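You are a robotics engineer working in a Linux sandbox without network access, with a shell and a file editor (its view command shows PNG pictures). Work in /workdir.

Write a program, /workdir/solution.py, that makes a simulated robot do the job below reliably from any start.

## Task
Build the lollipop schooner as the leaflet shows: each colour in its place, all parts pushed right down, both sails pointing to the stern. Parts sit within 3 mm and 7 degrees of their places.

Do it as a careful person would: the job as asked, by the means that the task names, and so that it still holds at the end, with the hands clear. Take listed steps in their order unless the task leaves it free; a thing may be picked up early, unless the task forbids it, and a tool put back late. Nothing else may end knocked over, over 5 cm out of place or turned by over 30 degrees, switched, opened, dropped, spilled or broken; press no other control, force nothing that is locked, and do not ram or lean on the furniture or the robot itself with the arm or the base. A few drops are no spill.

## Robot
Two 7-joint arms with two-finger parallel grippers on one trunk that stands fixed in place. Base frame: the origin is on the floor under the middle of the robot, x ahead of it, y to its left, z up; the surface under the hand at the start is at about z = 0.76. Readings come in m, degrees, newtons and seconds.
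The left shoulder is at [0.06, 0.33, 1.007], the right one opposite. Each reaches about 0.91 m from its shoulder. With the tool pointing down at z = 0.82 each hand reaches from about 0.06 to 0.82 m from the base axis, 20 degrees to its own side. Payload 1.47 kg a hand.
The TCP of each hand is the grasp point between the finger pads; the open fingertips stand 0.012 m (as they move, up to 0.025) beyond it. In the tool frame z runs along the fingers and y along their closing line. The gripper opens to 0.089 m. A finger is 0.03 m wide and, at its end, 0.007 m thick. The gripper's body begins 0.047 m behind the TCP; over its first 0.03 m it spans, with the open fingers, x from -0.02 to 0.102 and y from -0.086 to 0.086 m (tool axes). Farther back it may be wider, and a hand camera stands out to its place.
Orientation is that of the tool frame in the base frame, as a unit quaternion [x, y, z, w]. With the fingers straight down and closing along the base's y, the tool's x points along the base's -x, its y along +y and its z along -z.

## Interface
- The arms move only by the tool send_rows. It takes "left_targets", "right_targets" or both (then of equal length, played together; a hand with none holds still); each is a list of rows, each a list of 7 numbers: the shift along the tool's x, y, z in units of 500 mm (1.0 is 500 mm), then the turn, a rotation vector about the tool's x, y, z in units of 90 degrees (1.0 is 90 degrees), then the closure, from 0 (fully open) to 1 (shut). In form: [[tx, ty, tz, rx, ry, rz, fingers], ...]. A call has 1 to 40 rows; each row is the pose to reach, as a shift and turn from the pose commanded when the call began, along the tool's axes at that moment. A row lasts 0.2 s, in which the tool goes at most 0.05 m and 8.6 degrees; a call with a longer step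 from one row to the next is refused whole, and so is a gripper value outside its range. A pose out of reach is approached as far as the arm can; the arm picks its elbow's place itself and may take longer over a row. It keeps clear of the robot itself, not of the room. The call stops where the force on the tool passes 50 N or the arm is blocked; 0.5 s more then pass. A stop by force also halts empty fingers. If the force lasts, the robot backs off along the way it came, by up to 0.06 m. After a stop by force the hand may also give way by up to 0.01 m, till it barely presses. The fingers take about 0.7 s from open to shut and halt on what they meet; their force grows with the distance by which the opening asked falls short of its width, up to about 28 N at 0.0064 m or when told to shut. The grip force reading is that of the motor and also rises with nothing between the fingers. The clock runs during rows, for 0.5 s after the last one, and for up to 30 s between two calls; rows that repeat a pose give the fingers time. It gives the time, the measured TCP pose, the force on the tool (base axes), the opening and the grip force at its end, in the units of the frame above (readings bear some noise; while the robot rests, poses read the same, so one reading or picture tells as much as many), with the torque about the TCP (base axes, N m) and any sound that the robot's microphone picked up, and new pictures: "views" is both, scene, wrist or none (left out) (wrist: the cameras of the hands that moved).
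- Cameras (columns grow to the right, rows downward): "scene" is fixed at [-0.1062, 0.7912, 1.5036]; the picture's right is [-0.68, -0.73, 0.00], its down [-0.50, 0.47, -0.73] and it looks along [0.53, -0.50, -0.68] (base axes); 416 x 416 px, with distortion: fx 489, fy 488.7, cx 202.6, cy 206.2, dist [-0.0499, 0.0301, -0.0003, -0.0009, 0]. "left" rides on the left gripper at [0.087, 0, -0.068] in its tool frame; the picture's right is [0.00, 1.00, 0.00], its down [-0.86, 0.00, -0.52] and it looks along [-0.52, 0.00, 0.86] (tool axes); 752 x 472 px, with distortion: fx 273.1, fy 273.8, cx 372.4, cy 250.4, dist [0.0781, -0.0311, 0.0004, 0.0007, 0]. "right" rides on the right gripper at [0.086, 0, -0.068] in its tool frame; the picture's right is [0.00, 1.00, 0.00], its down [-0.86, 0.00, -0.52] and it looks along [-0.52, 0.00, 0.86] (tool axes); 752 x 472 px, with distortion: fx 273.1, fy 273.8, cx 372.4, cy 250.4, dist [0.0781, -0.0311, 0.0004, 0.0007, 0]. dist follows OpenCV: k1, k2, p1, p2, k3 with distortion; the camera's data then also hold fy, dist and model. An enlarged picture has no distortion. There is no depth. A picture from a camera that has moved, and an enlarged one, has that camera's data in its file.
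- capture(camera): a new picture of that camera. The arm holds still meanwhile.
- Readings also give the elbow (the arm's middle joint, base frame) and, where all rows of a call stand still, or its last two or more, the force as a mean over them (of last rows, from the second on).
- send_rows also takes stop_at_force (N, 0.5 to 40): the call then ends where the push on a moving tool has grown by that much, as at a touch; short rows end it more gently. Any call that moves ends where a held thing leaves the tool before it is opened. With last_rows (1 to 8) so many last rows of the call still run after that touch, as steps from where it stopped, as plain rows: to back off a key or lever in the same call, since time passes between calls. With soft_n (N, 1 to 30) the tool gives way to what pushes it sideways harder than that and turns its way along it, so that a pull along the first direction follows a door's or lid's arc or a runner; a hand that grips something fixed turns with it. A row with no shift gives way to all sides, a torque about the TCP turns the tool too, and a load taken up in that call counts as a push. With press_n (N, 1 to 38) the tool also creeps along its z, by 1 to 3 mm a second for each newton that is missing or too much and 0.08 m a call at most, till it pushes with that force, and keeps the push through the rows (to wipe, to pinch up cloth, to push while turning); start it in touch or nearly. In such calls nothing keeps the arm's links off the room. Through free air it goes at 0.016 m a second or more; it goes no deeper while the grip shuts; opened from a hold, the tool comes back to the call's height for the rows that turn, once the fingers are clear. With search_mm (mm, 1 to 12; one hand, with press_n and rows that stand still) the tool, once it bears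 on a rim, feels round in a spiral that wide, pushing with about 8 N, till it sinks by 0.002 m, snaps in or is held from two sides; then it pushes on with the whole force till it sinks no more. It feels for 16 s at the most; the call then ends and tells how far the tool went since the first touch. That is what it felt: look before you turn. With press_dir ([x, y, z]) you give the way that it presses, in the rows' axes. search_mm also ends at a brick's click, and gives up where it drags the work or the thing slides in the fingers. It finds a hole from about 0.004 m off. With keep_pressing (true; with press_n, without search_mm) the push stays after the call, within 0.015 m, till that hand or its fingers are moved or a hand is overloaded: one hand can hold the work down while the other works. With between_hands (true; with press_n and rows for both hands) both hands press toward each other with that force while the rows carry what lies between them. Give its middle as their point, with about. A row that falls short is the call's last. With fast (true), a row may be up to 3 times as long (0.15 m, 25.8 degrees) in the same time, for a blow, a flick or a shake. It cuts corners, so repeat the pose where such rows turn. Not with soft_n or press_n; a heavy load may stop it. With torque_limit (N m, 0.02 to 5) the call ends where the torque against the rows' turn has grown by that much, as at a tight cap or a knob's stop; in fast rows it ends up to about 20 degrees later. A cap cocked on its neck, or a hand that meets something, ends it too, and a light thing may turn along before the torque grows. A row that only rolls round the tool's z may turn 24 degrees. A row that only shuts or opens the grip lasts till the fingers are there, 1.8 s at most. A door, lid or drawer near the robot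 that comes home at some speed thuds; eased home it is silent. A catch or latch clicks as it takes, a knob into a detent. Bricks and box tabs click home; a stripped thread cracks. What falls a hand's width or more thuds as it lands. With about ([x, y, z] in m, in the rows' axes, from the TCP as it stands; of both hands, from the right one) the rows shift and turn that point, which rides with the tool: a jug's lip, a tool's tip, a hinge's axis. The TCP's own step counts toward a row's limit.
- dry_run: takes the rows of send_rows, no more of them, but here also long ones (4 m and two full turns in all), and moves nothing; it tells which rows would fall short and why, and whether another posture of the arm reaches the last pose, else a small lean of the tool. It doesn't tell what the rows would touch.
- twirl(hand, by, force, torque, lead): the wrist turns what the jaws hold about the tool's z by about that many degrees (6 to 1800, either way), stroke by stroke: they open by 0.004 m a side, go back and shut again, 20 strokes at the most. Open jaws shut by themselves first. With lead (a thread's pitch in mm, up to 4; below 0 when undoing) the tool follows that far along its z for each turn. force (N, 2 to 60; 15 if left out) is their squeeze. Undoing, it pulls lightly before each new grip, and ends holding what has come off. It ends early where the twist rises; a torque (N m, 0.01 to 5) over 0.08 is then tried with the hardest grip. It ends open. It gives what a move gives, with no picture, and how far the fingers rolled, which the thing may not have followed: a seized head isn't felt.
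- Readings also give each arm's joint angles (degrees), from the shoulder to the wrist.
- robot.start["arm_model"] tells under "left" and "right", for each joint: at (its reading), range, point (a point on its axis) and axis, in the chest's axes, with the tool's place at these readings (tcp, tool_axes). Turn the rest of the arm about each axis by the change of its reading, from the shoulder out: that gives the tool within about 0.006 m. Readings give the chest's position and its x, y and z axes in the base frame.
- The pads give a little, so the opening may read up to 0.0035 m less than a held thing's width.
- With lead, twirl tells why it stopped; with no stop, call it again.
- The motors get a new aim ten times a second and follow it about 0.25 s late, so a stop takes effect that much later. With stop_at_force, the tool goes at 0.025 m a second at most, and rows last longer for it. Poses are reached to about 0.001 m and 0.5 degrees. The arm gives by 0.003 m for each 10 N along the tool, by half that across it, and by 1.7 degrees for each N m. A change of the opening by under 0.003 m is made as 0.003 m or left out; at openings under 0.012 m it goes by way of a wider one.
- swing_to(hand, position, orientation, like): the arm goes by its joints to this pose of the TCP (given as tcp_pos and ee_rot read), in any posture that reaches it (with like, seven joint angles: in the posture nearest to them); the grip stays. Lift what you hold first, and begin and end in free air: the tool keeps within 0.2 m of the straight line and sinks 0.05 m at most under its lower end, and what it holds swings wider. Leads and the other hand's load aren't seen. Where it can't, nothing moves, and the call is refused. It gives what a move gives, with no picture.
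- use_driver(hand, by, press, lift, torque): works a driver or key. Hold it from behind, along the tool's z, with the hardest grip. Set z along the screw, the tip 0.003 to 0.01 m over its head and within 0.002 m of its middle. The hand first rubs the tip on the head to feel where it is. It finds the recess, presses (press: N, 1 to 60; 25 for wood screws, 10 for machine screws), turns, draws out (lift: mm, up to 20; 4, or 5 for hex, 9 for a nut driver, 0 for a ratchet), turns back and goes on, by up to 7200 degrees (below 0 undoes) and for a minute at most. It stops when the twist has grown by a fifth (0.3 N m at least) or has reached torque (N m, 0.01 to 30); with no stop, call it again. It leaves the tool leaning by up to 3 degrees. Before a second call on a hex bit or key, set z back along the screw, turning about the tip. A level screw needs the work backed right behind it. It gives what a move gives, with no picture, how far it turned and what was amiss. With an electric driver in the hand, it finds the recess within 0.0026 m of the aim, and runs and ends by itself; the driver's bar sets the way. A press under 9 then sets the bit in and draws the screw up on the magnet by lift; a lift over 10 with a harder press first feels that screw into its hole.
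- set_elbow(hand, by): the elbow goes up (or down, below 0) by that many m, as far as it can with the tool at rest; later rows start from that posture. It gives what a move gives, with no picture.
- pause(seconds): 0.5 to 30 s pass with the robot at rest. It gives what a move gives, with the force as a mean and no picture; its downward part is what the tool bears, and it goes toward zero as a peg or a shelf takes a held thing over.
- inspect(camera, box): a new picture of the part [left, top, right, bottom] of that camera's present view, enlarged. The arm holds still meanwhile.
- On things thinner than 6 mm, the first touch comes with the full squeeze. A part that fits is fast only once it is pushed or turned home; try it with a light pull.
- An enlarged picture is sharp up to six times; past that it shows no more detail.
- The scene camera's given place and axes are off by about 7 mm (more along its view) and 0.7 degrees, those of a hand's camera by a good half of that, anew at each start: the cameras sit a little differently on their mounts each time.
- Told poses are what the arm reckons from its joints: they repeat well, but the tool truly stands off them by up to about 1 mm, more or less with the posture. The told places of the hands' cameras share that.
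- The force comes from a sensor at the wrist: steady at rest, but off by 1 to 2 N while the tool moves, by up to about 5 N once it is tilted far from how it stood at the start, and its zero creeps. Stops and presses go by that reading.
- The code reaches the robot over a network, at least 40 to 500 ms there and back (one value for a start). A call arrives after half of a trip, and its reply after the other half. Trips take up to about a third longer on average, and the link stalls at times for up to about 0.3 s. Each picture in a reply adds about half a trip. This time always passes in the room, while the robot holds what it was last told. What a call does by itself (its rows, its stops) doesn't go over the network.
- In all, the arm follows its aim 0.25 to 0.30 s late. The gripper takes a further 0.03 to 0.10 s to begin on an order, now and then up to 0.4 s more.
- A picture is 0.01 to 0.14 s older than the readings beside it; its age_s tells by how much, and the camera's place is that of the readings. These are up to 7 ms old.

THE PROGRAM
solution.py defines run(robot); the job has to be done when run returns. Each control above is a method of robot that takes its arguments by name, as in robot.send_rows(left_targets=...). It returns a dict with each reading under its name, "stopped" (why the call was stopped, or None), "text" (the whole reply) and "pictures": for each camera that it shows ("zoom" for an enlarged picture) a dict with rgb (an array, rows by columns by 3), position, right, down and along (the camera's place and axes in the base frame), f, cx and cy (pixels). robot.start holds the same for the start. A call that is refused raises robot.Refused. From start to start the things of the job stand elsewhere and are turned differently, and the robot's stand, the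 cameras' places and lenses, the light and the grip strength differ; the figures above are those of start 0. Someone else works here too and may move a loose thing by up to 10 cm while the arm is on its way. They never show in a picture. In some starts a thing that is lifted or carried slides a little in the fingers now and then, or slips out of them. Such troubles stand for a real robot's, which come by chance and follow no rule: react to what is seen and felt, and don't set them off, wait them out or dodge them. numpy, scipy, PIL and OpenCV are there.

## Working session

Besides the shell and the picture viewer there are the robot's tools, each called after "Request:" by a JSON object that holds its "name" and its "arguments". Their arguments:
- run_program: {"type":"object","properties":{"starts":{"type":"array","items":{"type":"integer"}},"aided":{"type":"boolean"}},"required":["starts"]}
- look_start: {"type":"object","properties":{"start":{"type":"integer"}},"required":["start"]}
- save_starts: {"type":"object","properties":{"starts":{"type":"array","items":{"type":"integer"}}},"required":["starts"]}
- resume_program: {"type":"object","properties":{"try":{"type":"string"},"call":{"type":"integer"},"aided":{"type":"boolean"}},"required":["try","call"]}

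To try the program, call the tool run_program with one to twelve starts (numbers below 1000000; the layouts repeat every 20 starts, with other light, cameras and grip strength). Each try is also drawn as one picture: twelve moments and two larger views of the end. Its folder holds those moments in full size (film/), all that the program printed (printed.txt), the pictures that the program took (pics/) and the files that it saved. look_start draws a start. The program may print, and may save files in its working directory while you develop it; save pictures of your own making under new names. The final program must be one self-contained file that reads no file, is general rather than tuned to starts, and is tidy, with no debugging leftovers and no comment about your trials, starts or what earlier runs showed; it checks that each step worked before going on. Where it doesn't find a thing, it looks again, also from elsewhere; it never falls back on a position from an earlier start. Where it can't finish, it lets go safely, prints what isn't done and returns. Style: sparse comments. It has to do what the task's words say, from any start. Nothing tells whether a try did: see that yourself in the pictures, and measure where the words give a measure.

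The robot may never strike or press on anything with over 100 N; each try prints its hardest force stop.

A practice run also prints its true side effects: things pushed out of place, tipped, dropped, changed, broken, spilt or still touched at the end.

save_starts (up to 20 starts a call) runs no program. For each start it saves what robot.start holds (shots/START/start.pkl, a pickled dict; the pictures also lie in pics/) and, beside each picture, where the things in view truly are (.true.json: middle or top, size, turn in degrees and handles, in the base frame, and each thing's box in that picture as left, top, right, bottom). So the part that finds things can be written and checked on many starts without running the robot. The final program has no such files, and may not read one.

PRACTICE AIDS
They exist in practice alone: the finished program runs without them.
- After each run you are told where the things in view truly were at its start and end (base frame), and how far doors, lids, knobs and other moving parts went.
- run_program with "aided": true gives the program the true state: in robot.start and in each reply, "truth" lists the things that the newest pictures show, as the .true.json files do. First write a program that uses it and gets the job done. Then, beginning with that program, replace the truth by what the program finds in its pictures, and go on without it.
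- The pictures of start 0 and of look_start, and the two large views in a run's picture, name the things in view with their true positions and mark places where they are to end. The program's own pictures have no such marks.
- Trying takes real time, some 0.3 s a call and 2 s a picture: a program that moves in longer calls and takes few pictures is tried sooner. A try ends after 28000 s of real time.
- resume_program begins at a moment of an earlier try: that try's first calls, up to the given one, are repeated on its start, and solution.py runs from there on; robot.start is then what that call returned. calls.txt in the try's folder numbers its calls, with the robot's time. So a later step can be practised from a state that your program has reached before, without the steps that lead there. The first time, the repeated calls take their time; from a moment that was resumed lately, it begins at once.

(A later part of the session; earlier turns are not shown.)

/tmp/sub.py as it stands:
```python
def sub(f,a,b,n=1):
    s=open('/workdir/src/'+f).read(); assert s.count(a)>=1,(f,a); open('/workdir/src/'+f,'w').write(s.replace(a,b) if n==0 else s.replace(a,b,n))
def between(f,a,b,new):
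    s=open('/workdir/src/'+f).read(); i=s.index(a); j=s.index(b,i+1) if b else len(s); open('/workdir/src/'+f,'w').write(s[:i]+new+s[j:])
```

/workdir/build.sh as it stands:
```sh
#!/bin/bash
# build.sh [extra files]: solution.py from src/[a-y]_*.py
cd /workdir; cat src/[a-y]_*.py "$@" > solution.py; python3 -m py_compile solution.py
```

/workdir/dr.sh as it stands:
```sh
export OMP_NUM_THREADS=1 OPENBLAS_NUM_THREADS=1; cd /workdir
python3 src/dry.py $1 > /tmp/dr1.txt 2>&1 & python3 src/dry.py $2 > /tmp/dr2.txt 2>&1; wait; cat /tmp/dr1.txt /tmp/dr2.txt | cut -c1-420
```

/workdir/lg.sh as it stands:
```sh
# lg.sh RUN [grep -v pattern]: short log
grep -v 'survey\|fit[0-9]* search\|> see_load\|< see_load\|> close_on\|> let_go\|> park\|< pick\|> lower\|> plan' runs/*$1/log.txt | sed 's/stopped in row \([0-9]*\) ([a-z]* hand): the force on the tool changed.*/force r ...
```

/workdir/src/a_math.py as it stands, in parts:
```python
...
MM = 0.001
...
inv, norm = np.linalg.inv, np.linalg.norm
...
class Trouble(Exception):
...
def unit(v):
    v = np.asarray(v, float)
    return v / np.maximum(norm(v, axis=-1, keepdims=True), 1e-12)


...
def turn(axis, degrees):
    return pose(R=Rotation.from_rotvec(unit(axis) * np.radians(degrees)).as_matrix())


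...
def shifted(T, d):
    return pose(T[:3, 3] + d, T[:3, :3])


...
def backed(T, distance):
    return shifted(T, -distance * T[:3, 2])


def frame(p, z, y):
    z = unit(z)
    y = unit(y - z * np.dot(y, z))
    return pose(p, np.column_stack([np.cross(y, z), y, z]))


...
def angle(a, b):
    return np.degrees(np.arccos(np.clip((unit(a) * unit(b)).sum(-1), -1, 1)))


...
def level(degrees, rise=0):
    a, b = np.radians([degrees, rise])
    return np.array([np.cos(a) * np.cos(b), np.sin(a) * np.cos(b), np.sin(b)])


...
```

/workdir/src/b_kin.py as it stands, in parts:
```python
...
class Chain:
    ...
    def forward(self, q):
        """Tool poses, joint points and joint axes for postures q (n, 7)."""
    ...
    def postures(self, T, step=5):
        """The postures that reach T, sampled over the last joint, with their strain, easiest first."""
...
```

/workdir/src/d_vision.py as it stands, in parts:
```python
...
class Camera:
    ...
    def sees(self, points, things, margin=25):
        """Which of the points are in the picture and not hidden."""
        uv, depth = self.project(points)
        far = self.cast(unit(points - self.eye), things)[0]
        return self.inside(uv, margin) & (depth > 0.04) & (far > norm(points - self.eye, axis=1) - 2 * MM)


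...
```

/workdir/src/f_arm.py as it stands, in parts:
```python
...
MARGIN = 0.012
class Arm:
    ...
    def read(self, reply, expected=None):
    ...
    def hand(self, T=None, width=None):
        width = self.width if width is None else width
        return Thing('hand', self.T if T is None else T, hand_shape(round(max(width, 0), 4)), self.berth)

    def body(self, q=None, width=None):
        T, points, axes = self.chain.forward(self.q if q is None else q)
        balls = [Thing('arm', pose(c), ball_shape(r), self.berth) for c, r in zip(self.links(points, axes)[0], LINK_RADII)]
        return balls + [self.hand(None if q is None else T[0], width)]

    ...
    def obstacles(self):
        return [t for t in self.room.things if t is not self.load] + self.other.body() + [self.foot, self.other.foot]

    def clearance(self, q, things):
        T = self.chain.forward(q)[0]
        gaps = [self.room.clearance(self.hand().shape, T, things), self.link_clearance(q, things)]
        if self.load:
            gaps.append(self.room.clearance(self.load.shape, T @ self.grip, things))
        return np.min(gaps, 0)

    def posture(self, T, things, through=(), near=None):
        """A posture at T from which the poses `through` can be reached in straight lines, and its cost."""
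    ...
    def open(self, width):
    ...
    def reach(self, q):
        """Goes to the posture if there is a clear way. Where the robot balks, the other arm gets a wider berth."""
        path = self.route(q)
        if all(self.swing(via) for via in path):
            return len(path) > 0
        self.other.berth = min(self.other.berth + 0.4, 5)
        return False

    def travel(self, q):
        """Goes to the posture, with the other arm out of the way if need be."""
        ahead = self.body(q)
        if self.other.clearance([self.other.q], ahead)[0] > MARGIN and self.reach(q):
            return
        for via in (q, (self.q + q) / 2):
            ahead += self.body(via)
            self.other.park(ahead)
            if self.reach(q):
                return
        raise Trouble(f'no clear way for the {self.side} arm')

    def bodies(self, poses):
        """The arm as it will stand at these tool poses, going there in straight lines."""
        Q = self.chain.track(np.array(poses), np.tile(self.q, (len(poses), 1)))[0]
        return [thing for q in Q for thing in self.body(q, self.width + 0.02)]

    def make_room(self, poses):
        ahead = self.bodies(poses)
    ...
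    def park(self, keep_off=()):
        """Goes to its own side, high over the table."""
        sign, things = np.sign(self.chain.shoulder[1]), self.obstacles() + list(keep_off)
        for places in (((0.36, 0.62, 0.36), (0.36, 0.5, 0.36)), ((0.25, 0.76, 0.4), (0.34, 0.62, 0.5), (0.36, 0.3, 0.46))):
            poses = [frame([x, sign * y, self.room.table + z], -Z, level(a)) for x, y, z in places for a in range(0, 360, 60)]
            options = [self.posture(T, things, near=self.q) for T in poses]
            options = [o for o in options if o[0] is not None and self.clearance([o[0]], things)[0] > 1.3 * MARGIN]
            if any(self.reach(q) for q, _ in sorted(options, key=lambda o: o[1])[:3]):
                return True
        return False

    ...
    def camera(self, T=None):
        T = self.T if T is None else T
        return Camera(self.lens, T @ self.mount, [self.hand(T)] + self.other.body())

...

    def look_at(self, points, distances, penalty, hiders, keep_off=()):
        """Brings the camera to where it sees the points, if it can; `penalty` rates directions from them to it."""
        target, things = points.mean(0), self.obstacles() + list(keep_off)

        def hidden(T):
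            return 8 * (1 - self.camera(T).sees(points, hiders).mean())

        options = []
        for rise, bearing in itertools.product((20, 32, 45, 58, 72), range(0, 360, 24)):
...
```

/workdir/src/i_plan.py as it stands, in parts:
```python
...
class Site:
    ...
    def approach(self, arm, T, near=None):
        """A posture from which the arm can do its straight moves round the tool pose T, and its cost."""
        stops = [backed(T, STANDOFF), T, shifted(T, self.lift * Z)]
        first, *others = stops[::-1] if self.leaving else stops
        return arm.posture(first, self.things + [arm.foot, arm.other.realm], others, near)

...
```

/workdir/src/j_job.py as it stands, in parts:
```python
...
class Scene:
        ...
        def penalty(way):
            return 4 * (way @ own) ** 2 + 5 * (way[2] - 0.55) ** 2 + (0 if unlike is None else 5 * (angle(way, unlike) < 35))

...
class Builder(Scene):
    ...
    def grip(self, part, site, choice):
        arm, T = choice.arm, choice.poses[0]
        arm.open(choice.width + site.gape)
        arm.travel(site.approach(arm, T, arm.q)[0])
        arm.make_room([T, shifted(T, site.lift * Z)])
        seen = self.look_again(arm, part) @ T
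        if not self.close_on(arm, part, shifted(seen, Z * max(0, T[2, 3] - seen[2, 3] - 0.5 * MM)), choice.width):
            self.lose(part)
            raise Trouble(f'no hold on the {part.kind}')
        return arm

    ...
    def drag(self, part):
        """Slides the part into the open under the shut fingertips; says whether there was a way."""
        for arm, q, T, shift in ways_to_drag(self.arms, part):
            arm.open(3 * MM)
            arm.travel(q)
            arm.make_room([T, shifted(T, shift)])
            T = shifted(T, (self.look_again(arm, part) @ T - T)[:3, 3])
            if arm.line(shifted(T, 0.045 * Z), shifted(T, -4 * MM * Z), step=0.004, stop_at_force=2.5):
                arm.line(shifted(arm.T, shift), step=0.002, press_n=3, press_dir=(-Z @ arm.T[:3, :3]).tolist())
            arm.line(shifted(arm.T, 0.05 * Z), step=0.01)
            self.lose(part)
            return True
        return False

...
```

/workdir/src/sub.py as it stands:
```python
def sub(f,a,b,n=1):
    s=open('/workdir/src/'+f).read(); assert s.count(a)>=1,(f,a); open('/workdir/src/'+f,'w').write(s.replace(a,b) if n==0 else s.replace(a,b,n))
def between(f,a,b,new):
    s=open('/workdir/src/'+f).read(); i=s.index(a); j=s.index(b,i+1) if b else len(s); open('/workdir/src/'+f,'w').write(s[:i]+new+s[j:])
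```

```bash
cd /workdir; export OMP_NUM_THREADS=1 OPENBLAS_NUM_THREADS=1; python3 - <<'E'
exec(open('/workdir/src/sub.py').read())
between('f_arm.py',"    def look_at(self",None,'''    def viewpoints(self, target, distances, penalty):
        """Costs and tool poses for seeing the target, cheapest first; `penalty` rates directions from it to the camera."""
        options = []
        for rise, bearing in itertools.product((20, 32, 45, 58, 72), range(0, 360, 24)):
            way = level(bearing, rise)
            cost = penalty(way)
            for roll, aim in itertools.product(range(0, 360, 45), (-4, 18)) if cost < 6 else []:
                C = frame(target, -way, -Z) @ turn(Z, roll) @ turn(X, -aim) @ inv(self.mount)
                lean = (angle(C[:3, 2], -Z) / 60) ** 2
                for k, distance in enumerate(distances) if lean < 2 else []:
                    T = shifted(C, way * distance)
                    if 0.25 < norm(T[:3, 3] - 0.25 * T[:3, 2] - self.chain.shoulder) < 0.66:
                        options.append((cost + 0.4 * k + lean + 2 * norm(T[:3, 3] - self.T[:3, 3]), T))
        return sorted(options, key=lambda o: o[0])

    def look_at(self, points, distances, penalty, hiders, keep_off=()):
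        """Brings the camera to where it sees the points, if it can."""
        target, things = points.mean(0), self.obstacles() + list(keep_off)
        options = self.viewpoints(target, distances, penalty)

        def hidden(T):
            return 8 * (1 - self.camera(T).sees(points, hiders).mean())

        for _ in range(4):
            away, lowest, best = self.camera().eye - target, 12, None
            if 0.8 * min(distances) < norm(away) < 1.1 * max(distances) and self.clearance([self.q], things)[0] > MARGIN:
                lowest, best = min((lowest, best), (penalty(unit(away)) + hidden(self.T), self.q), key=lambda o: o[0])
            for k in range(0, len(options), 60):
                batch = [o for o in options[k:k + 60] if o[0] < lowest]
                if not batch or (k > 240 and lowest < 7):
                    break
                for (cost, T), room in zip(batch, self.room.clearance(self.hand().shape, np.array([T for _, T in batch]), things)):
                    if room > 0.018 and len(self.chain.postures(T, 15)[0]) and (cost := cost + hidden(T)) < lowest:
                        q, strain = self.posture(T, things, near=self.q)
                        if cost + 0.5 * strain < lowest:
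                            lowest, best = cost + 0.5 * strain, q
            if best is None or best is self.q or self.reach(best):
                return best is not None
            barred = self.chain.forward(best)[0][0]
            options = [o for o in options if norm((backed(o[1], 0.1) - backed(barred, 0.1))[:3, 3]) > 0.14]
        return False
''')
between('f_arm.py',"    def travel(self","    def bodies(self",'''    def travel(self, q):
        """Goes to the posture, with the other arm out of the way if need be."""
        ahead = self.body(q)
        if self.other.clearance([self.other.q], ahead)[0] > MARGIN and self.reach(q):
            return
        for via in (q, (self.q + q) / 2):
            ahead += self.body(via)
            self.dismiss_other(ahead)
            if self.reach(q):
                return
        raise Trouble(f'no clear way for the {self.side} arm')

    def dismiss_other(self, keep_off=()):
        if not self.other.park(keep_off):
            self.park()
            self.other.park(keep_off)

''')
sub('f_arm.py',"""        sign, things = np.sign(self.chain.shoulder[1]), self.obstacles() + list(keep_off)
""","""        sign, things = np.sign(self.chain.shoulder[1]), self.obstacles() + list(keep_off)
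        if sign * self.T[1, 3] > 0.48 and self.T[2, 3] > self.room.table + 0.35 and self.clearance([self.q], things)[0] > 1.5 * MARGIN:
            return True
""")
sub('j_job.py',"""        arm.open(choice.width + site.gape)
        arm.travel(site.approach(arm, T, arm.q)[0])
""","""        arm.dismiss_other()
        arm.open(choice.width + site.gape)
        arm.travel(site.approach(arm, T, arm.q)[0])
""")
sub('j_job.py',"""            arm.open(3 * MM)
            arm.travel(q)""","""            arm.dismiss_other()
            arm.open(3 * MM)
            arm.travel(q)""")
E
rm /tmp/dry*.pkl; time bash dr.sh "34 23 24" "32 25 26"
```

```text
34 13 calls 258 sim 440 cpu 73 PASS_ON
23 13 calls 295 sim 493 cpu 88 PASS_ON PASS_ON DRAG PASS_ON gap23@reac
24 13 calls 271 sim 449 cpu 71 PASS_ON gap28@reac
32 13 calls 306 sim 491 cpu 79 PASS_ON gap16@reac gap24@reac
25 13 calls 268 sim 455 cpu 70 PASS_ON gap14@reac gap15@reac
26 13 calls 280 sim 466 cpu 85 SET_DOWN PASS_ON 1v:rudr
real	4m1.282s
user	7m53.173s
sys	0m1.464s
```

```bash
cd /workdir; ./build.sh src/zdev.py
```

```text
(no output)
```

Request:
{"name": "run_program", "arguments": {"starts": [22,23,26,35], "aided": true}}

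```text
start 22: the program ran to its end; ended at 845 s after 497 calls; force stops 0; side effects: boat lollipop broken; picture: runs/023_start22/film.png
truly, at the start (base frame, m): boat hull middle [0.497, 0.251, 0.789], turned -102.0 degrees; mast middle [0.418, 0.584, 0.867], turned -89.0 degrees; red sail middle [0.565, 0.5, 0.817], turned -89.0 degrees; yellow pennant middle [0.442, 0.453, 0.779], turned 44.0 degrees; mast middle [0.42, 0.509, 0.867], turned -89.0 degrees; white sail middle [0.5, 0.508, 0.817], turned -89.0 degrees; blue pennant middle [0.449, 0.585, 0.779], turned 101.0 degrees; red lollipop middle [0.618, 0.041, 0.782], turned -174.0 degrees; teal lollipop middle [0.548, -0.026, 0.782], turned 7.0 degrees; teal lollipop middle [0.558, -0.181, 0.782], turned -143.0 degrees; red lollipop middle [0.621, -0.117, 0.79], turned 167.0 degrees; white cabin middle [0.379, 0.036, 0.783], turned 94.0 degrees; small lifebuoy middle [0.421, -0.083, 0.775], turned 166.0 degrees; red rudder middle [0.509, 0.058, 0.774], turned 4.0 degrees; rigging board middle [0.489, 0.565, 0.782], turned -89.0 degrees; lollipop board middle [0.512, -0.065, 0.785], turned -90.0 degrees
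truly, at the end (base frame, m): boat hull middle [0.494, 0.251, 0.789], turned -102.0 degrees; mast middle [0.499, 0.277, 0.881], turned 147.0 degrees; red sail middle [0.486, 0.21, 0.904], turned -103.0 degrees; yellow pennant middle [0.482, 0.196, 0.97], turned -102.0 degrees; mast middle [0.478, 0.178, 0.881], turned -135.0 degrees; white sail middle [0.508, 0.319, 0.904], turned -102.0 degrees; blue pennant middle [0.503, 0.295, 0.969], turned -102.0 degrees; red lollipop middle [0.452, 0.214, 0.825], turned 120.0 degrees; teal lollipop middle [0.461, 0.26, 0.825], turned -156.0 degrees; teal lollipop middle [0.516, 0.201, 0.825], turned -154.0 degrees; red lollipop middle [0.526, 0.247, 0.825], turned 102.0 degrees; white cabin middle [0.511, 0.332, 0.827], turned -102.0 degrees; small lifebuoy middle [0.511, 0.332, 0.842], turned -102.0 degrees; red rudder middle [0.525, 0.398, 0.799], turned -102.0 degrees; rigging board middle [0.488, 0.565, 0.782], turned -89.0 degrees; side plate middle [0.48, -0.49, 0.77], turned -90.0 degrees
The schooner is built.
calls 497 time 845 real 1003 cpu 137

start 23: the program ran to its end; ended at 1536 s after 824 calls; force stops 0; side effects: boat pennant is still touched; picture: runs/023_start23/film.png
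truly, at the start (base frame, m): boat hull middle [0.514, 0.2, 0.789], turned -95.0 degrees; mast middle [0.385, 0.534, 0.867], turned -92.0 degrees; red sail middle [0.527, 0.441, 0.817], turned -92.0 degrees; yellow pennant middle [0.46, 0.664, 0.765], turned 0.0 degrees; mast middle [0.382, 0.459, 0.867], turned -92.0 degrees; white sail middle [0.462, 0.453, 0.817], turned -92.0 degrees; blue pennant middle [0.479, 0.604, 0.779], turned -24.0 degrees; red lollipop middle [0.492, 0.062, 0.773], turned 51.0 degrees; teal lollipop middle [0.617, -0.105, 0.769], turned -38.0 degrees; teal lollipop middle [0.497, -0.209, 0.782], turned 4.0 degrees; red lollipop middle [0.562, -0.125, 0.791], turned 85.0 degrees; white cabin middle [0.366, -0.007, 0.786], turned -136.0 degrees; small lifebuoy middle [0.367, -0.214, 0.775], turned 69.0 degrees; red rudder middle [0.468, -0.057, 0.775], turned -32.0 degrees; rigging board middle [0.454, 0.511, 0.782], turned -92.0 degrees; striped menu card middle [0.694, 0.556, 0.802], turned -55.0 degrees
truly, at the end (base frame, m): boat hull middle [0.517, 0.201, 0.789], turned -93.0 degrees; mast middle [0.512, 0.125, 0.881], turned -73.0 degrees; red sail middle [0.5, 0.156, 0.904], turned -69.0 degrees; yellow pennant middle [0.515, 0.142, 0.988], turned -93.0 degrees; mast middle [0.518, 0.228, 0.881], turned 53.0 degrees; white sail middle [0.52, 0.271, 0.903], turned -93.0 degrees; blue pennant middle [0.519, 0.247, 0.969], turned -93.0 degrees; red lollipop middle [0.481, 0.157, 0.825], turned -174.0 degrees; teal lollipop middle [0.547, 0.154, 0.825], turned 58.0 degrees; teal lollipop middle [0.484, 0.205, 0.825], turned 114.0 degrees; red lollipop middle [0.551, 0.203, 0.825], turned 12.0 degrees; white cabin middle [0.521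, 0.284, 0.827], turned 87.0 degrees; small lifebuoy middle [0.521, 0.284, 0.842], turned -3.0 degrees; red rudder middle [0.525, 0.35, 0.799], turned -94.0 degrees; schooner leaflet middle [0.728, 0.181, 0.893], turned -88.0 degrees; lollipop board middle [0.462, -0.115, 0.785], turned -90.0 degrees
Trouble: no hold on the rudder.
Trouble: the red lollipop is not to be seen in the hand.
Trouble: no clear way for the left arm.
Trouble: the fore pennant does not go on.
Trouble: the fore pennant does not go on.
CAP
calls 824 time 1536 real 1897 cpu 254

start 26: the program ran to its end; ended at 363 s after 122 calls; force stops 0; side effects: none; picture: runs/023_start26/film.png
truly, at the start (base frame, m): boat hull middle [0.454, 0.104, 0.789], turned -173.0 degrees; mast middle [0.38, 0.364, 0.867], turned -86.0 degrees; red sail middle [0.531, 0.287, 0.817], turned -86.0 degrees; yellow pennant middle [0.423, 0.371, 0.779], turned 81.0 degrees; mast middle [0.385, 0.29, 0.867], turned -86.0 degrees; white sail middle [0.465, 0.292, 0.817], turned -86.0 degrees; blue pennant middle [0.407, 0.468, 0.779], turned 76.0 degrees; red lollipop middle [0.493, -0.161, 0.782], turned 178.0 degrees; teal lollipop middle [0.496, -0.244, 0.782], turned -164.0 degrees; teal lollipop middle [0.574, -0.356, 0.782], turned 161.0 degrees; red lollipop middle [0.536, -0.294, 0.811], turned -90.0 degrees; white cabin middle [0.346, -0.367, 0.786], turned -22.0 degrees; small lifebuoy middle [0.37, -0.169, 0.775], turned 61.0 degrees; red rudder middle [0.575, -0.264, 0.775], turned 138.0 degrees; rigging board middle [0.452, 0.349, 0.782], turned -86.0 degrees; lollipop board middle [0.462, -0.265, 0.785], turned -90.0 degrees
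truly, at the end (base frame, m): boat hull middle [0.454, 0.104, 0.789], turned -173.0 degrees; mast middle [0.38, 0.364, 0.867], turned -86.0 degrees; red sail middle [0.531, 0.287, 0.817], turned -86.0 degrees; yellow pennant middle [0.423, 0.371, 0.779], turned 81.0 degrees; mast middle [0.385, 0.29, 0.867], turned -86.0 degrees; white sail middle [0.465, 0.292, 0.817], turned -86.0 degrees; blue pennant middle [0.407, 0.468, 0.779], turned 76.0 degrees; red lollipop middle [0.493, -0.161, 0.782], turned 178.0 degrees; teal lollipop middle [0.496, -0.244, 0.782], turned -164.0 degrees; teal lollipop middle [0.574, -0.356, 0.782], turned 161.0 degrees; red lollipop middle [0.536, -0.294, 0.811], turned -90.0 degrees; white cabin middle [0.536, 0.115, 0.827], turned -173.0 degrees; small lifebuoy middle [0.37, -0.169, 0.775], turned 61.0 degrees; red rudder middle [0.369, 0.092, 0.83], turned -156.0 degrees; schooner leaflet middle [0.72, 0.03, 0.893], turned -90.0 degrees; rigging board middle [0.452, 0.349, 0.782], turned -86.0 degrees
Trouble: no clear way for the left arm.
Trouble: the rudder is nowhere to be seen.
Trouble: the rudder is nowhere to be seen.
Trouble: the rudder is nowhere to be seen.
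Trouble: the rudder is nowhere to be seen.
CAP
calls 122 time 363 real 2225 cpu 1845

start 35: the program ran to its end; ended at 659 s after 342 calls; force stops 0; side effects: none; picture: runs/023_start35/film.png
truly, at the start (base frame, m): boat hull middle [0.475, 0.145, 0.789], turned -95.0 degrees; mast middle [0.435, 0.488, 0.867], turned -88.0 degrees; red sail middle [0.583, 0.405, 0.817], turned -88.0 degrees; yellow pennant middle [0.544, 0.529, 0.779], turned -113.0 degrees; mast middle [0.438, 0.413, 0.867], turned -88.0 degrees; white sail middle [0.518, 0.413, 0.817], turned -88.0 degrees; blue pennant middle [0.415, 0.379, 0.779], turned -176.0 degrees; red lollipop middle [0.669, -0.127, 0.769], turned -155.0 degrees; teal lollipop middle [0.647, -0.189, 0.774], turned -86.0 degrees; teal lollipop middle [0.662, -0.309, 0.773], turned 130.0 degrees; red lollipop middle [0.52, -0.203, 0.778], turned -138.0 degrees; white cabin middle [0.526, -0.104, 0.786], turned 42.0 degrees; small lifebuoy middle [0.387, -0.157, 0.773], turned -30.0 degrees; red rudder middle [0.527, -0.263, 0.775], turned 25.0 degrees; lollipop board middle [0.512, -0.165, 0.785], turned -90.0 degrees; rigging board middle [0.506, 0.47, 0.782], turned -88.0 degrees
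truly, at the end (base frame, m): boat hull middle [0.476, 0.145, 0.789], turned -95.0 degrees; mast middle [0.469, 0.068, 0.881], turned -124.0 degrees; red sail middle [0.583, 0.405, 0.817], turned -88.0 degrees; yellow pennant middle [0.544, 0.529, 0.779], turned -113.0 degrees; mast middle [0.478, 0.171, 0.881], turned -88.0 degrees; white sail middle [0.482, 0.213, 0.904], turned -96.0 degrees; blue pennant middle [0.415, 0.379, 0.779], turned -176.0 degrees; red lollipop middle [0.51, 0.146, 0.825], turned 65.0 degrees; teal lollipop middle [0.504, 0.097, 0.825], turned -166.0 degrees; teal lollipop middle [0.444, 0.15, 0.825], turned -136.0 degrees; red lollipop middle [0.44, 0.104, 0.825], turned -28.0 degrees; white cabin middle [0.483, 0.227, 0.827], turned 85.0 degrees; small lifebuoy middle [0.483, 0.227, 0.842], turned 175.0 degrees; red rudder middle [0.489, 0.294, 0.799], turned -95.0 degrees; rigging board middle [0.506, 0.47, 0.782], turned -88.0 degrees; schooner leaflet middle [0.77, 0.13, 0.893], turned -90.0 degrees
= self.route(q)
  File "solution.py", line 899, in route
    if self.passable(self.q, goal, things, bool(self.load)):
       ~~~~~~~~~~~~~^^^^^^^^^^^^^^^^^^^^^^^^^^^^^^^^^^^^^^^
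  File "solution.py", line 887, in passable
    T = self.chain.forward(np.linspace(a, b, 9))[0]
                           ~~~~~~~~~~~^^^^^^^^^
    delta = np.subtract(stop, start, dtype=type(dt))
TypeError: unsupported operand type(s) for -: 'NoneType' and 'float'

calls 342 time 659 real 745 cpu 105
```

```bash
cd /workdir; bash lg.sh 023_start22 | grep -v ' hull sup\|< insert\|> insert\|> verify\|> pick\|< plan' | cut -c1-125 | sed -n '1,110p'
```

```text
 31 42 > mount rudder rudder right cost 1.4 w38 tilts [7] at[-6. 21.9 16. ]
 32 70 < park True 
 35 73 fit5 look_again rudder sup 0.68/244 moved[-0.3 0.3 0.1] 1.3deg err[0.2 0.5 0.1] tilt 81/81
 37 78 < close_on True width 38.1
 38 81 > pass_on right rudder
 52 104 fit6 see_load rudder sup 0.78/304 moved[ 0.3 -1.5 0.3] 0.7deg err[ 1.6 -0.5 0.3] tilt 47/47
 54 109 < close_on True width 13.9
 56 112 < pass_on left 
 65 124 fit7 see_load rudder sup 0.76/306 moved[ 0.1 -0.9 -0.3] 0.4deg err[1.1 0.5 0.5] tilt 0/0
 68 127 fit8 see_load rudder sup 0.77/275 moved[-0.1 0.1 0. ] 0.4deg err[ 1.3 0.4 -0.5] tilt 0/0
 69 129 STOP send_rows force row 5
 70 148 STOP send_rows None {'press_n': 8, 'search_mm': 4, 'press_dir': [0.004401121477751577, 0.00509904471969582, 0.9999773
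 70 148 < lower True left [-3. 1.2 0.4] F[-2.4 -1.8 8.1] w13.9
 74 151 fit9 verify rudder sup 0.74/332 moved[-2.4 1.1 0.2] 0.2deg err[ 1.1 0.3 -0.2] tilt 0/0
 74 151 < verify None high 0.1 aside 0.5 twist 0.2 lean 0.2
 74 151 > mount cabin cabin left cost 0.9 w42 tilts [21, 15] at[-3.5 0. 37. ]
 76 156 < park True 
 82 164 fit10 look_again cabin sup 0.87/189 moved[ 0.3 -0.3 -0.2] 1.5deg err[ 0.6 -0.2 -0.2] tilt 18/18
 84 169 < close_on True width 41.8
 86 172 REFUSED swing_to it found no way there; nothing moved
 96 186 fit11 see_load cabin sup 0.83/276 moved[ 0.7 -0.7 0.4] 0.7deg err[ 0.2 0.8 -0.7] tilt 0/0
 99 188 fit12 see_load cabin sup 0.81/287 moved[0.1 0.2 0.2] 0.1deg err[ 0.8 0. -0.7] tilt 0/0
 100 191 STOP send_rows force row 6
 100 191 < lower True left [-0.2 0.3 0.3] F[-0.7 0.8 1.1] w41.8
 104 194 fit13 verify cabin sup 0.84/350 moved[0.4 0.1 0.2] 0.2deg err[0.9 0.2 0.4] tilt 0/0
 104 194 < verify None high 0.1 aside 0.3 twist 0.0 lean 0.1
 104 194 > mount lifebuoy lifebuoy left cost 3.8 w40 tilts [2, 0] at[ 0. 0. 18.7]
 106 201 < park True 
 112 208 fit14 look_again lifebuoy sup 0.77/260 moved[ 0. -0.3 0. ] 1.6deg err[ 0.5 -0.3 -0.3] tilt 1/0
 114 212 < close_on True width 38.1
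 123 226 fit15 see_load lifebuoy sup 0.78/482 moved[ 0.7 -0.5 0.4] 0.8deg err[ 1.1 -0. -0. ] tilt 1/1
 126 228 fit16 see_load lifebuoy sup 0.78/498 moved[ 0. -0.1 -0. ] 0.1deg err[ 0.9 0.5 -0.3] tilt 0/0
 127 231 STOP send_rows force row 7
 127 231 < lower True left [-0.1 -0.5 -0.1] F[0.3 0.1 0.3] w38.1
 131 234 fit17 verify lifebuoy sup 0.81/520 moved[ 0.4 -0.2 -0.1] 0.3deg err[ 1.5 0.3 -0.1] tilt 0/0
 131 234 < verify None high -0.0 aside 0.4 twist 0.1 lean 0.3
 131 234 > mount mast main mast left cost 0.2 w10 tilts [0, 0] at[ 0. 0. 119.7]
 133 242 < park True 
 138 248 fit18 look_again mast sup 0.82/213 moved[-0.1 -0.1 0. ] 0.2deg err[ 0.9 -0.2 0.3] tilt 0/0
 140 252 < close_on True width 9.9
 149 268 fit19 see_load mast sup 0.67/246 moved[-0.2 0.6 0.1] 0.8deg err[0.7 0.7 0.3] tilt 0/0
 152 270 fit20 see_load mast sup 0.68/273 moved[-0.1 -0.1 -0.3] 0.4deg err[0.2 0.9 0.2] tilt 0/1
 153 273 STOP send_rows force row 10
 153 273 < lower True left [ 0.2 1.1 -0.2] F[0. 0.2 0.5] w9.9
 157 276 fit21 verify mast sup 0.79/400 moved[-0.4 0. 0.5] 3.8deg err[-0.1 -0.1 0.8] tilt 0/0
 157 276 < verify None high 0.5 aside 0.2 twist 0.0 lean 0.2
 157 276 > mount mast foremast left cost 0.2 w10 tilts [0, 0] at[ 0. 0. 119.7]
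 158 281 < park True 
 164 292 fit22 look_again mast sup 0.76/209 moved[-0.4 0.5 -0.3] 0.4deg err[ 0.2 0.4 -0.1] tilt 0/0
 166 297 < close_on True width 9.9
 173 306 fit23 see_load mast sup 0.70/214 moved[ 0.3 -1.3 0.5] 1.5deg err[ 0.7 -0.7 0.9] tilt 1/0
 176 309 fit24 see_load mast sup 0.72/252 moved[ 0. -0.3 0. ] 1.0deg err[ 1.2 -1.3 0.3] tilt 1/1
 177 311 STOP send_rows force row 5
 178 315 STOP send_rows stopped in row 3 (left hand): it sank and bears again, or is held from two sides
 178 315 < lower True left [ 1. -0.8 0.1] F[ 0.1 -0.3 0.2] w9.9
 182 318 fit25 verify mast sup 0.76/437 moved[ 0.3 -0.1 -0.1] 1.7deg err[1. 0.1 0.3] tilt 0/0
 182 318 < verify None high 0.0 aside 0.6 twist 0.0 lean 0.3
 182 318 > mount red lollipop aft port lollipop right cost 1.9 w26 tilts [4, 38] at[12.4 -6.6 14.1]
 183 328 < park True 
 187 335 fit26 look_again red lollipop sup 0.82/260 moved[ 0.2 -1.2 0.3] 1.4deg err[ 1.2 -1.1 0. ] tilt 40/41
 189 339 < close_on True width 25.7
 196 349 fit27 see_load red lollipop sup 0.73/448 moved[0.5 0.6 0.2] 3.0deg err[ 0.7 -0.2 -1. ] tilt 2/2
 199 352 fit28 see_load red lollipop sup 0.71/433 moved[-0.1 0.1 0.1] 0.4deg err[ 1.1 -0.2 -1.1] tilt 1/2
 200 355 < lower True left [-0. 0. -2.] F[-0.8 0.7 -1.4] w25.7
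 204 358 fit29 verify red lollipop sup 0.74/417 moved[-0.4 -0.5 -0.4] 1.6deg err[ 0.8 -0.7 -0. ] tilt 1/0
 204 358 < verify None high -0.8 aside 1.0 twist 0.0 lean 0.4
 204 358 > mount teal lollipop fore port lollipop right cost 2.9 w26 tilts [16, 75] at[16.6 -0. 13.8]
 205 370 < park True 
 208 374 fit30 look_again teal lollipop sup 0.77/256 moved[ 0.3 -0.2 0.3] 0.6deg err[ 1. -0.9 0.4] tilt 89/90
 210 378 < close_on True width 25.7
 217 388 fit31 see_load teal lollipop sup 0.71/436 moved[-0.6 1. -1.7] 0.7deg err[ 1. 1.1 -0.6] tilt 1/1
 220 390 fit32 see_load teal lollipop sup 0.69/450 moved[ 0. -0. 0.1] 0.1deg err[ 0.8 1.4 -1.7] tilt 0/0
 221 393 < lower True left [ 0. 0. -2.] F[-1.6 0.6 0.2] w25.7
 225 396 fit33 verify teal lollipop sup 0.77/441 moved[-0.2 -0.5 -0.4] 1.4deg err[ 1.4 0. -0.9] tilt 0/0
 225 396 < verify None high -1.1 aside 1.0 twist 0.0 lean 0.2
 225 396 > mount teal lollipop aft starboard lollipop left cost 1.1 w4 tilts [7] at[ 16.4 0. -48. ]
 229 410 < park True 
 233 415 fit34 look_again teal lollipop sup 0.77/260 moved[0.4 0.4 0.1] 1.0deg err[0.5 1. 0.3] tilt 89/90
 235 420 < close_on True width 3.7
 236 423 > pass_on left aft starboard lollipop
 243 432 fit35 see_load teal lollipop sup 0.59/489 moved[-0. 0.3 -1.3] 1.7deg err[0.7 0.5 0.5] tilt 83/82
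 245 438 < close_on True width 25.7
 247 441 < pass_on right 
 252 449 < park True 
 260 458 fit36 see_load teal lollipop sup 0.70/472 moved[ 0.8 -0.2 0.6] 1.0deg err[ 0.5 -0.7 -0.3] tilt 1/1
 263 461 fit37 see_load teal lollipop sup 0.70/482 moved[0.3 0.1 0. ] 0.9deg err[0.1 0.2 0.2] tilt 0/0
 264 464 STOP send_rows force row 10
 264 464 < lower True left [-0.5 -0.2 -0.7] F[0.3 0.2 0.4] w25.1
 268 467 fit38 verify teal lollipop sup 0.73/453 moved[-1.6 -1.1 0.2] 2.3deg err[0.4 0.5 0.5] tilt 2/3
 268 467 < verify None high -0.0 aside 0.9 twist 0.0 lean 2.3
 268 467 > mount red lollipop fore starboard lollipop right cost 2.5 w26 tilts [19, 75] at[18.2 -0. 8. ]
 269 474 < park True 
 274 480 fit39 look_again red lollipop sup 0.76/259 moved[ 0.4 -0.8 1.1] 1.3deg err[ 1.3 -1.7 1. ] tilt 89/90
 276 484 < close_on True width 25.1
 286 500 fit40 see_load red lollipop sup 0.73/423 moved[ 0.7 1.4 -0.8] 1.0deg err[ 1.8 -0.4 -0.8] tilt 0/1
 290 504 fit41 see_load red lollipop sup 0.71/455 moved[ 0.1 0.1 -0.2] 0.3deg err[ 1.9 -1.1 -1.4] tilt 0/0
 291 506 STOP send_rows force row 5
 291 506 < lower False left [-1.9 1. 21.5] F[-0.1 0.6 0.2] w25.1
 294 507 fit42 see_load red lollipop sup 0.73/443 moved[ 0.5 -0.1 0.2] 1.0deg err[ 1.8 -0.1 -1. ] tilt 1/1
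 295 510 STOP send_rows force row 10
 295 510 < lower True left [-1.3 0.5 -2.3] F[0.4 0.8 0.7] w25.1
 299 514 fit43 verify red lollipop sup 0.79/422 moved[-0.8 -0.5 -0.6] 2.0deg err[ 0.9 -1.1 -0.7] tilt 0/0
 299 514 < verify None high -0.9 aside 0.4 twist 0.0 lean 0.5
 299 514 > mount white sail mainsail left cost 0.8 w3 tilts [16, 15] at[-39.6 0. 40.4]
 304 524 < park True 
 311 533 fit44 look_again white sail sup 0.82/153 moved[ 0.2 -0.9 -0.3] 0.5deg err[ 0.9 -0.7 0.2] tilt 1/1
 313 538 < close_on True width 2.8
 321 548 fit45 see_load white sail sup 0.79/305 moved[-0.8 1.6 -0.5] 0.9deg err[-0. 0.5 -0.1] tilt 1/1
 321 548 fit45 see_load mast sup 0.83/100 moved[ 0.4 0.2 -0.2] 0.3deg err[ 0.4 -1.3 0.5] tilt 0/0
 324 550 fit46 see_load white sail sup 0.81/296 moved[ 0. 0.1 -0.3] 0.1deg err[-0.1 0.2 -0.3] tilt 0/0
```

```bash
cd /workdir; grep -H '> mount.*lollipop\|width 3.[5-9]\|SOUND' runs/023_start{22,23,35}/log.txt | cut -c12-150; grep -l 'w4 ' runs/*/log.txt
```

```text
art22/log.txt: 182   318 > mount  red lollipop aft port lollipop  right cost 1.9 w26 tilts [4, 38] at[12.4 -6.6 14.1]
art22/log.txt: 204   358 > mount  teal lollipop fore port lollipop  right cost 2.9 w26 tilts [16, 75] at[16.6 -0.  13.8]
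art22/log.txt: 225   396 > mount  teal lollipop aft starboard lollipop  left cost 1.1 w4 tilts [7] at[ 16.4   0.  -48. ]
art22/log.txt: 235   420     < close_on True width 3.7 cpu 0
art22/log.txt: 268   467 > mount  red lollipop fore starboard lollipop  right cost 2.5 w26 tilts [19, 75] at[18.2 -0.   8. ]
art23/log.txt: 194   345 > mount  red lollipop aft port lollipop  right cost 2.6 w26 tilts [9, 38] at[17.6 -5.3 11.3]
art23/log.txt: 237   417 > mount  teal lollipop fore port lollipop  right cost 2.9 w26 tilts [5, 76] at[-16.1  -1.8   3.9]
art23/log.txt: 269   465 > mount  teal lollipop aft starboard lollipop  right cost 3.3 w26 tilts [14, 76] at[-13.8  -5.5  11.8]
art23/log.txt: 293   505 > mount  red lollipop fore starboard lollipop  right cost 2.3 w4 tilts [4] at[ 19.4   0.  -63. ]
art23/log.txt: 301   523     < close_on True width 3.5 cpu 0
art23/log.txt: 328   597 > mount  red lollipop fore starboard lollipop  right cost 1.6 w26 tilts [35, 45] at[20.3 -0.   7.5]
art35/log.txt: 192   390 > mount  red lollipop aft port lollipop  right cost 1.5 w26 tilts [35, 45] at[20.3 -0.   7.5]
art35/log.txt: 222   440 > mount  teal lollipop fore port lollipop  right cost 1.5 w26 tilts [47, 30] at[16.1 -0.   9.9]
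art35/log.txt: 245   483 > mount  teal lollipop aft starboard lollipop  right cost 1.1 w4 tilts [2] at[ 16.4   0.  -63. ]
art35/log.txt: 251   499     < close_on True width 3.6 cpu 0
art35/log.txt: 282   550 > mount  red lollipop fore starboard lollipop  right cost 1.7 w26 tilts [20, 60] at[18.5 -0.   7.2]
runs/022_start34/log.txt
runs/023_start22/log.txt
runs/023_start23/log.txt
runs/023_start35/log.txt
```

```bash
cd /workdir; bash lg.sh 023_start22 | grep -v ' hull sup\|< insert\|> insert\|> verify\|> pick\|< plan\|check_all .* sup\| mast sup' | cut -c1-125 | sed -n '111,170p'; echo; bash lg.sh 023_start35 | grep -v ' hull sup\|< insert\|> insert\|> verify\|> pick\|< plan\|park' | awk '$1>=245 && $1<=282' | cut -c1-125;  tail -22 runs/023_start35/log.txt | grep -v '\^\|~~' | head -20 | cut -c1-100
```

```text
 348 591 fit50 see_load red sail sup 0.79/335 moved[ 0.1 0. -0.1] 0.2deg err[ 0.6 -0.3 0. ] tilt 0/0
 349 599 STOP send_rows force row 34
 349 599 < lower True left [-0.4 0.4 0.7] F[0. 0. 0.5] w2.8
 356 610 fit51 verify red sail sup 0.76/332 moved[0.6 1.3 0.9] 1.4deg err[ 0.6 -0.5 1. ] tilt 2/2
 356 610 < verify None high 0.5 aside 1.0 twist 0.1 lean 1.1
 356 610 > mount yellow pennant fore pennant left cost 1.9 w14 tilts [1, 1] at[-9. 0. 29.8]
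 361 623 < park True 
 367 631 fit52 look_again yellow pennant sup 0.79/139 moved[ 0.4 -0.7 0.1] 0.8deg err[ 0.8 -0.5 0.5] tilt 1/0
 369 636 < close_on True width 13.9
 378 651 fit53 see_load yellow pennant sup 0.76/193 moved[-0.4 -0.1 -0.7] 2.6deg err[0.8 0.2 0.2] tilt 4/3
 381 654 fit54 see_load yellow pennant sup 0.74/191 moved[0. 0. 0.] 0.4deg err[-0.3 -0.5 0.3] tilt 1/0
 382 657 < lower True left [-0.2 0.6 -0.7] F[-0.1 0. 3.1] w13.9
 386 660 fit55 verify yellow pennant sup 0.83/349 moved[ 0.3 0.4 -0.5] 1.0deg err[ 0.8 -0.4 0.2] tilt 2/2
 386 660 < verify None high -0.2 aside 1.1 twist 0.0 lean 0.5
 386 660 > free blue pennant
 386 660 > drag blue pennant
 387 666 < park True 
 391 672 fit56 look_again blue pennant sup 0.74/121 moved[-0.7 -0.2 0.2] 0.4deg err[-0.1 0.3 -0.2] tilt 1/0
 392 676 STOP send_rows force row 14
 393 679 STOP send_rows None {'press_n': 3, 'press_dir': [-0.0015115796006826832, 0.42328833631144547, 0.9059937634828397]}
 394 681 < drag True 
 394 681 > locate blue pennant
 394 681 > look_over [448.9 585.3 785. ] 0.125 0
 408 701 fit57 look_over rigging board sup 0.86/1040 moved[ 0.2 -0.5 -1.3] 0.2deg err[ 1.7 0.4 -0.6] tilt 0/0
 408 701 > free blue pennant
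 408 701 > drag blue pennant
 408 701 < park True 
 412 709 fit59 look_again blue pennant sup 0.57/195 moved[-0. 0.6 -0.3] 5.2deg err[ 0.6 0.5 -0.8] tilt 90/90
 413 713 STOP send_rows force row 16
 414 716 STOP send_rows None {'press_n': 3, 'press_dir': [0.005673577254476745, 0.00564156835600297, 0.9999679911015261]}
 415 718 < drag True 
 415 718 > locate blue pennant
 415 718 > look_over [468.6 593.5 785. ] 0.125 0
 428 734 fit60 look_over rigging board sup 0.85/1040 moved[-0.4 -0.1 -0.7] 0.0deg err[ 1.2 0.3 -1.4] tilt 0/0
 428 734 > mount blue pennant main pennant left cost 4.0 w21 tilts [8] at[-12. 22.8 10.5]
 428 734 < park True 
 431 742 fit62 look_again blue pennant sup 0.82/181 moved[-0.6 0.7 -0.4] 3.9deg err[-0.2 0.3 -1.5] tilt 88/90
 433 746 < close_on True width 20.8
 434 750 > pass_on left main pennant
 446 769 fit63 see_load blue pennant sup 0.70/246 moved[0.9 0.4 1.7] 2.7deg err[ 1.8 -0.9 1.3] tilt 57/60
 448 773 < close_on True width 13.6
 450 776 < pass_on right 
 450 776 > pass_on right main pennant
 459 791 fit64 see_load blue pennant sup 0.70/235 moved[-1.2 0.5 -0.4] 2.1deg err[-0.5 -0.3 -2.2] tilt 52/52
 461 795 < close_on True width 2.8
 463 798 < pass_on left 
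 471 808 fit65 see_load blue pennant sup 0.70/145 moved[ 0. -1.2 0.8] 1.8deg err[-0.4 -1.4 -0.9] tilt 1/2
 474 810 fit66 see_load blue pennant sup 0.66/174 moved[-0. 0.3 -0.6] 0.8deg err[ 0.2 -2.1 -0.7] tilt 2/0
 475 813 STOP send_rows force row 8
 475 813 < lower True left [-0.7 -0.4 -0.1] F[-1.4 0.9 2.1] w2.5
 479 816 fit67 verify blue pennant sup 0.72/262 moved[-0.8 -2. -0.9] 3.0deg err[ 0.3 -0.6 0.2] tilt 4/4
 482 819 fit68 verify blue pennant sup 0.82/257 moved[-0.8 -1.1 -0.7] 4.5deg err[ 0.2 2. -0.1] tilt 5/4
 482 819 < verify None high 0.1 aside 0.7 twist 1.7 lean 4.5
 482 819 > check_all 
 484 824 < park True 
 497 845 < park True 
 497 845 < park True 
 497 845 END real 1003 cpu 137

 245 483 fit39 verify teal lollipop sup 0.74/471 moved[ 0.6 -0.3 0.7] 0.4deg err[ 1.1 -1.3 0.8] tilt 0/0
 245 483 < verify None high -0.6 aside 1.1 twist 0.0 lean 0.4
 245 483 > mount teal lollipop aft starboard lollipop right cost 1.1 w4 tilts [2] at[ 16.4 0. -63. ]
 249 494 fit40 look_again teal lollipop sup 0.84/260 moved[-0.1 -0.1 0. ] 2.3deg err[-1.7 -0.9 0.9] tilt 89/90
 251 499 < close_on True width 3.6
 252 503 > pass_on right aft starboard lollipop
 263 520 fit41 see_load teal lollipop sup 0.55/447 moved[ 0.6 1.7 -1. ] 0.9deg err[ 0.6 0.4 -0.3] tilt 38/39
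 265 526 < close_on True width 23.9
 267 529 < pass_on left 
 274 540 fit42 see_load teal lollipop sup 0.70/393 moved[ 0.7 0.8 -1.4] 2.3deg err[-1.2 -0. -1.2] tilt 1/2
 277 543 fit43 see_load teal lollipop sup 0.68/405 moved[-0.1 -0. -0.1] 0.7deg err[-1.3 -0.4 -1.3] tilt 1/1
 278 547 < lower True left [-0. -0. -2.] F[-0.5 -0.4 1.8] w24.4
 282 550 fit44 verify teal lollipop sup 0.68/395 moved[ 0.7 -0.8 -1.2] 1.3deg err[-1.2 -0.4 -1.6] tilt 1/2
 282 550 < verify None high -1.3 aside 0.9 twist 0.0 lean 1.0
 282 550 > mount red lollipop fore starboard lollipop right cost 1.7 w26 tilts [20, 60] at[18.5 -0. 7.2]
  File "solution.py", line 1987, in pick
    arm = self.grip(part, site, choice)
  File "solution.py", line 1978, in grip
    arm.travel(site.approach(arm, T, arm.q)[0])
  File "solution.py", line 1000, in travel
    if self.other.clearance([self.other.q], ahead)[0] > MARGIN and self.reach(q):
  File "solution.py", line 991, in reach
    path = self.route(q)
  File "solution.py", line 899, in route
    if self.passable(self.q, goal, things, bool(self.load)):
  File "solution.py", line 887, in passable
    T = self.chain.forward(np.linspace(a, b, 9))[0]
    delta = np.subtract(stop, start, dtype=type(dt))
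TypeError: unsupported operand type(s) for -: 'NoneType' and 'float'

 342   659 END real 745 cpu 105
```

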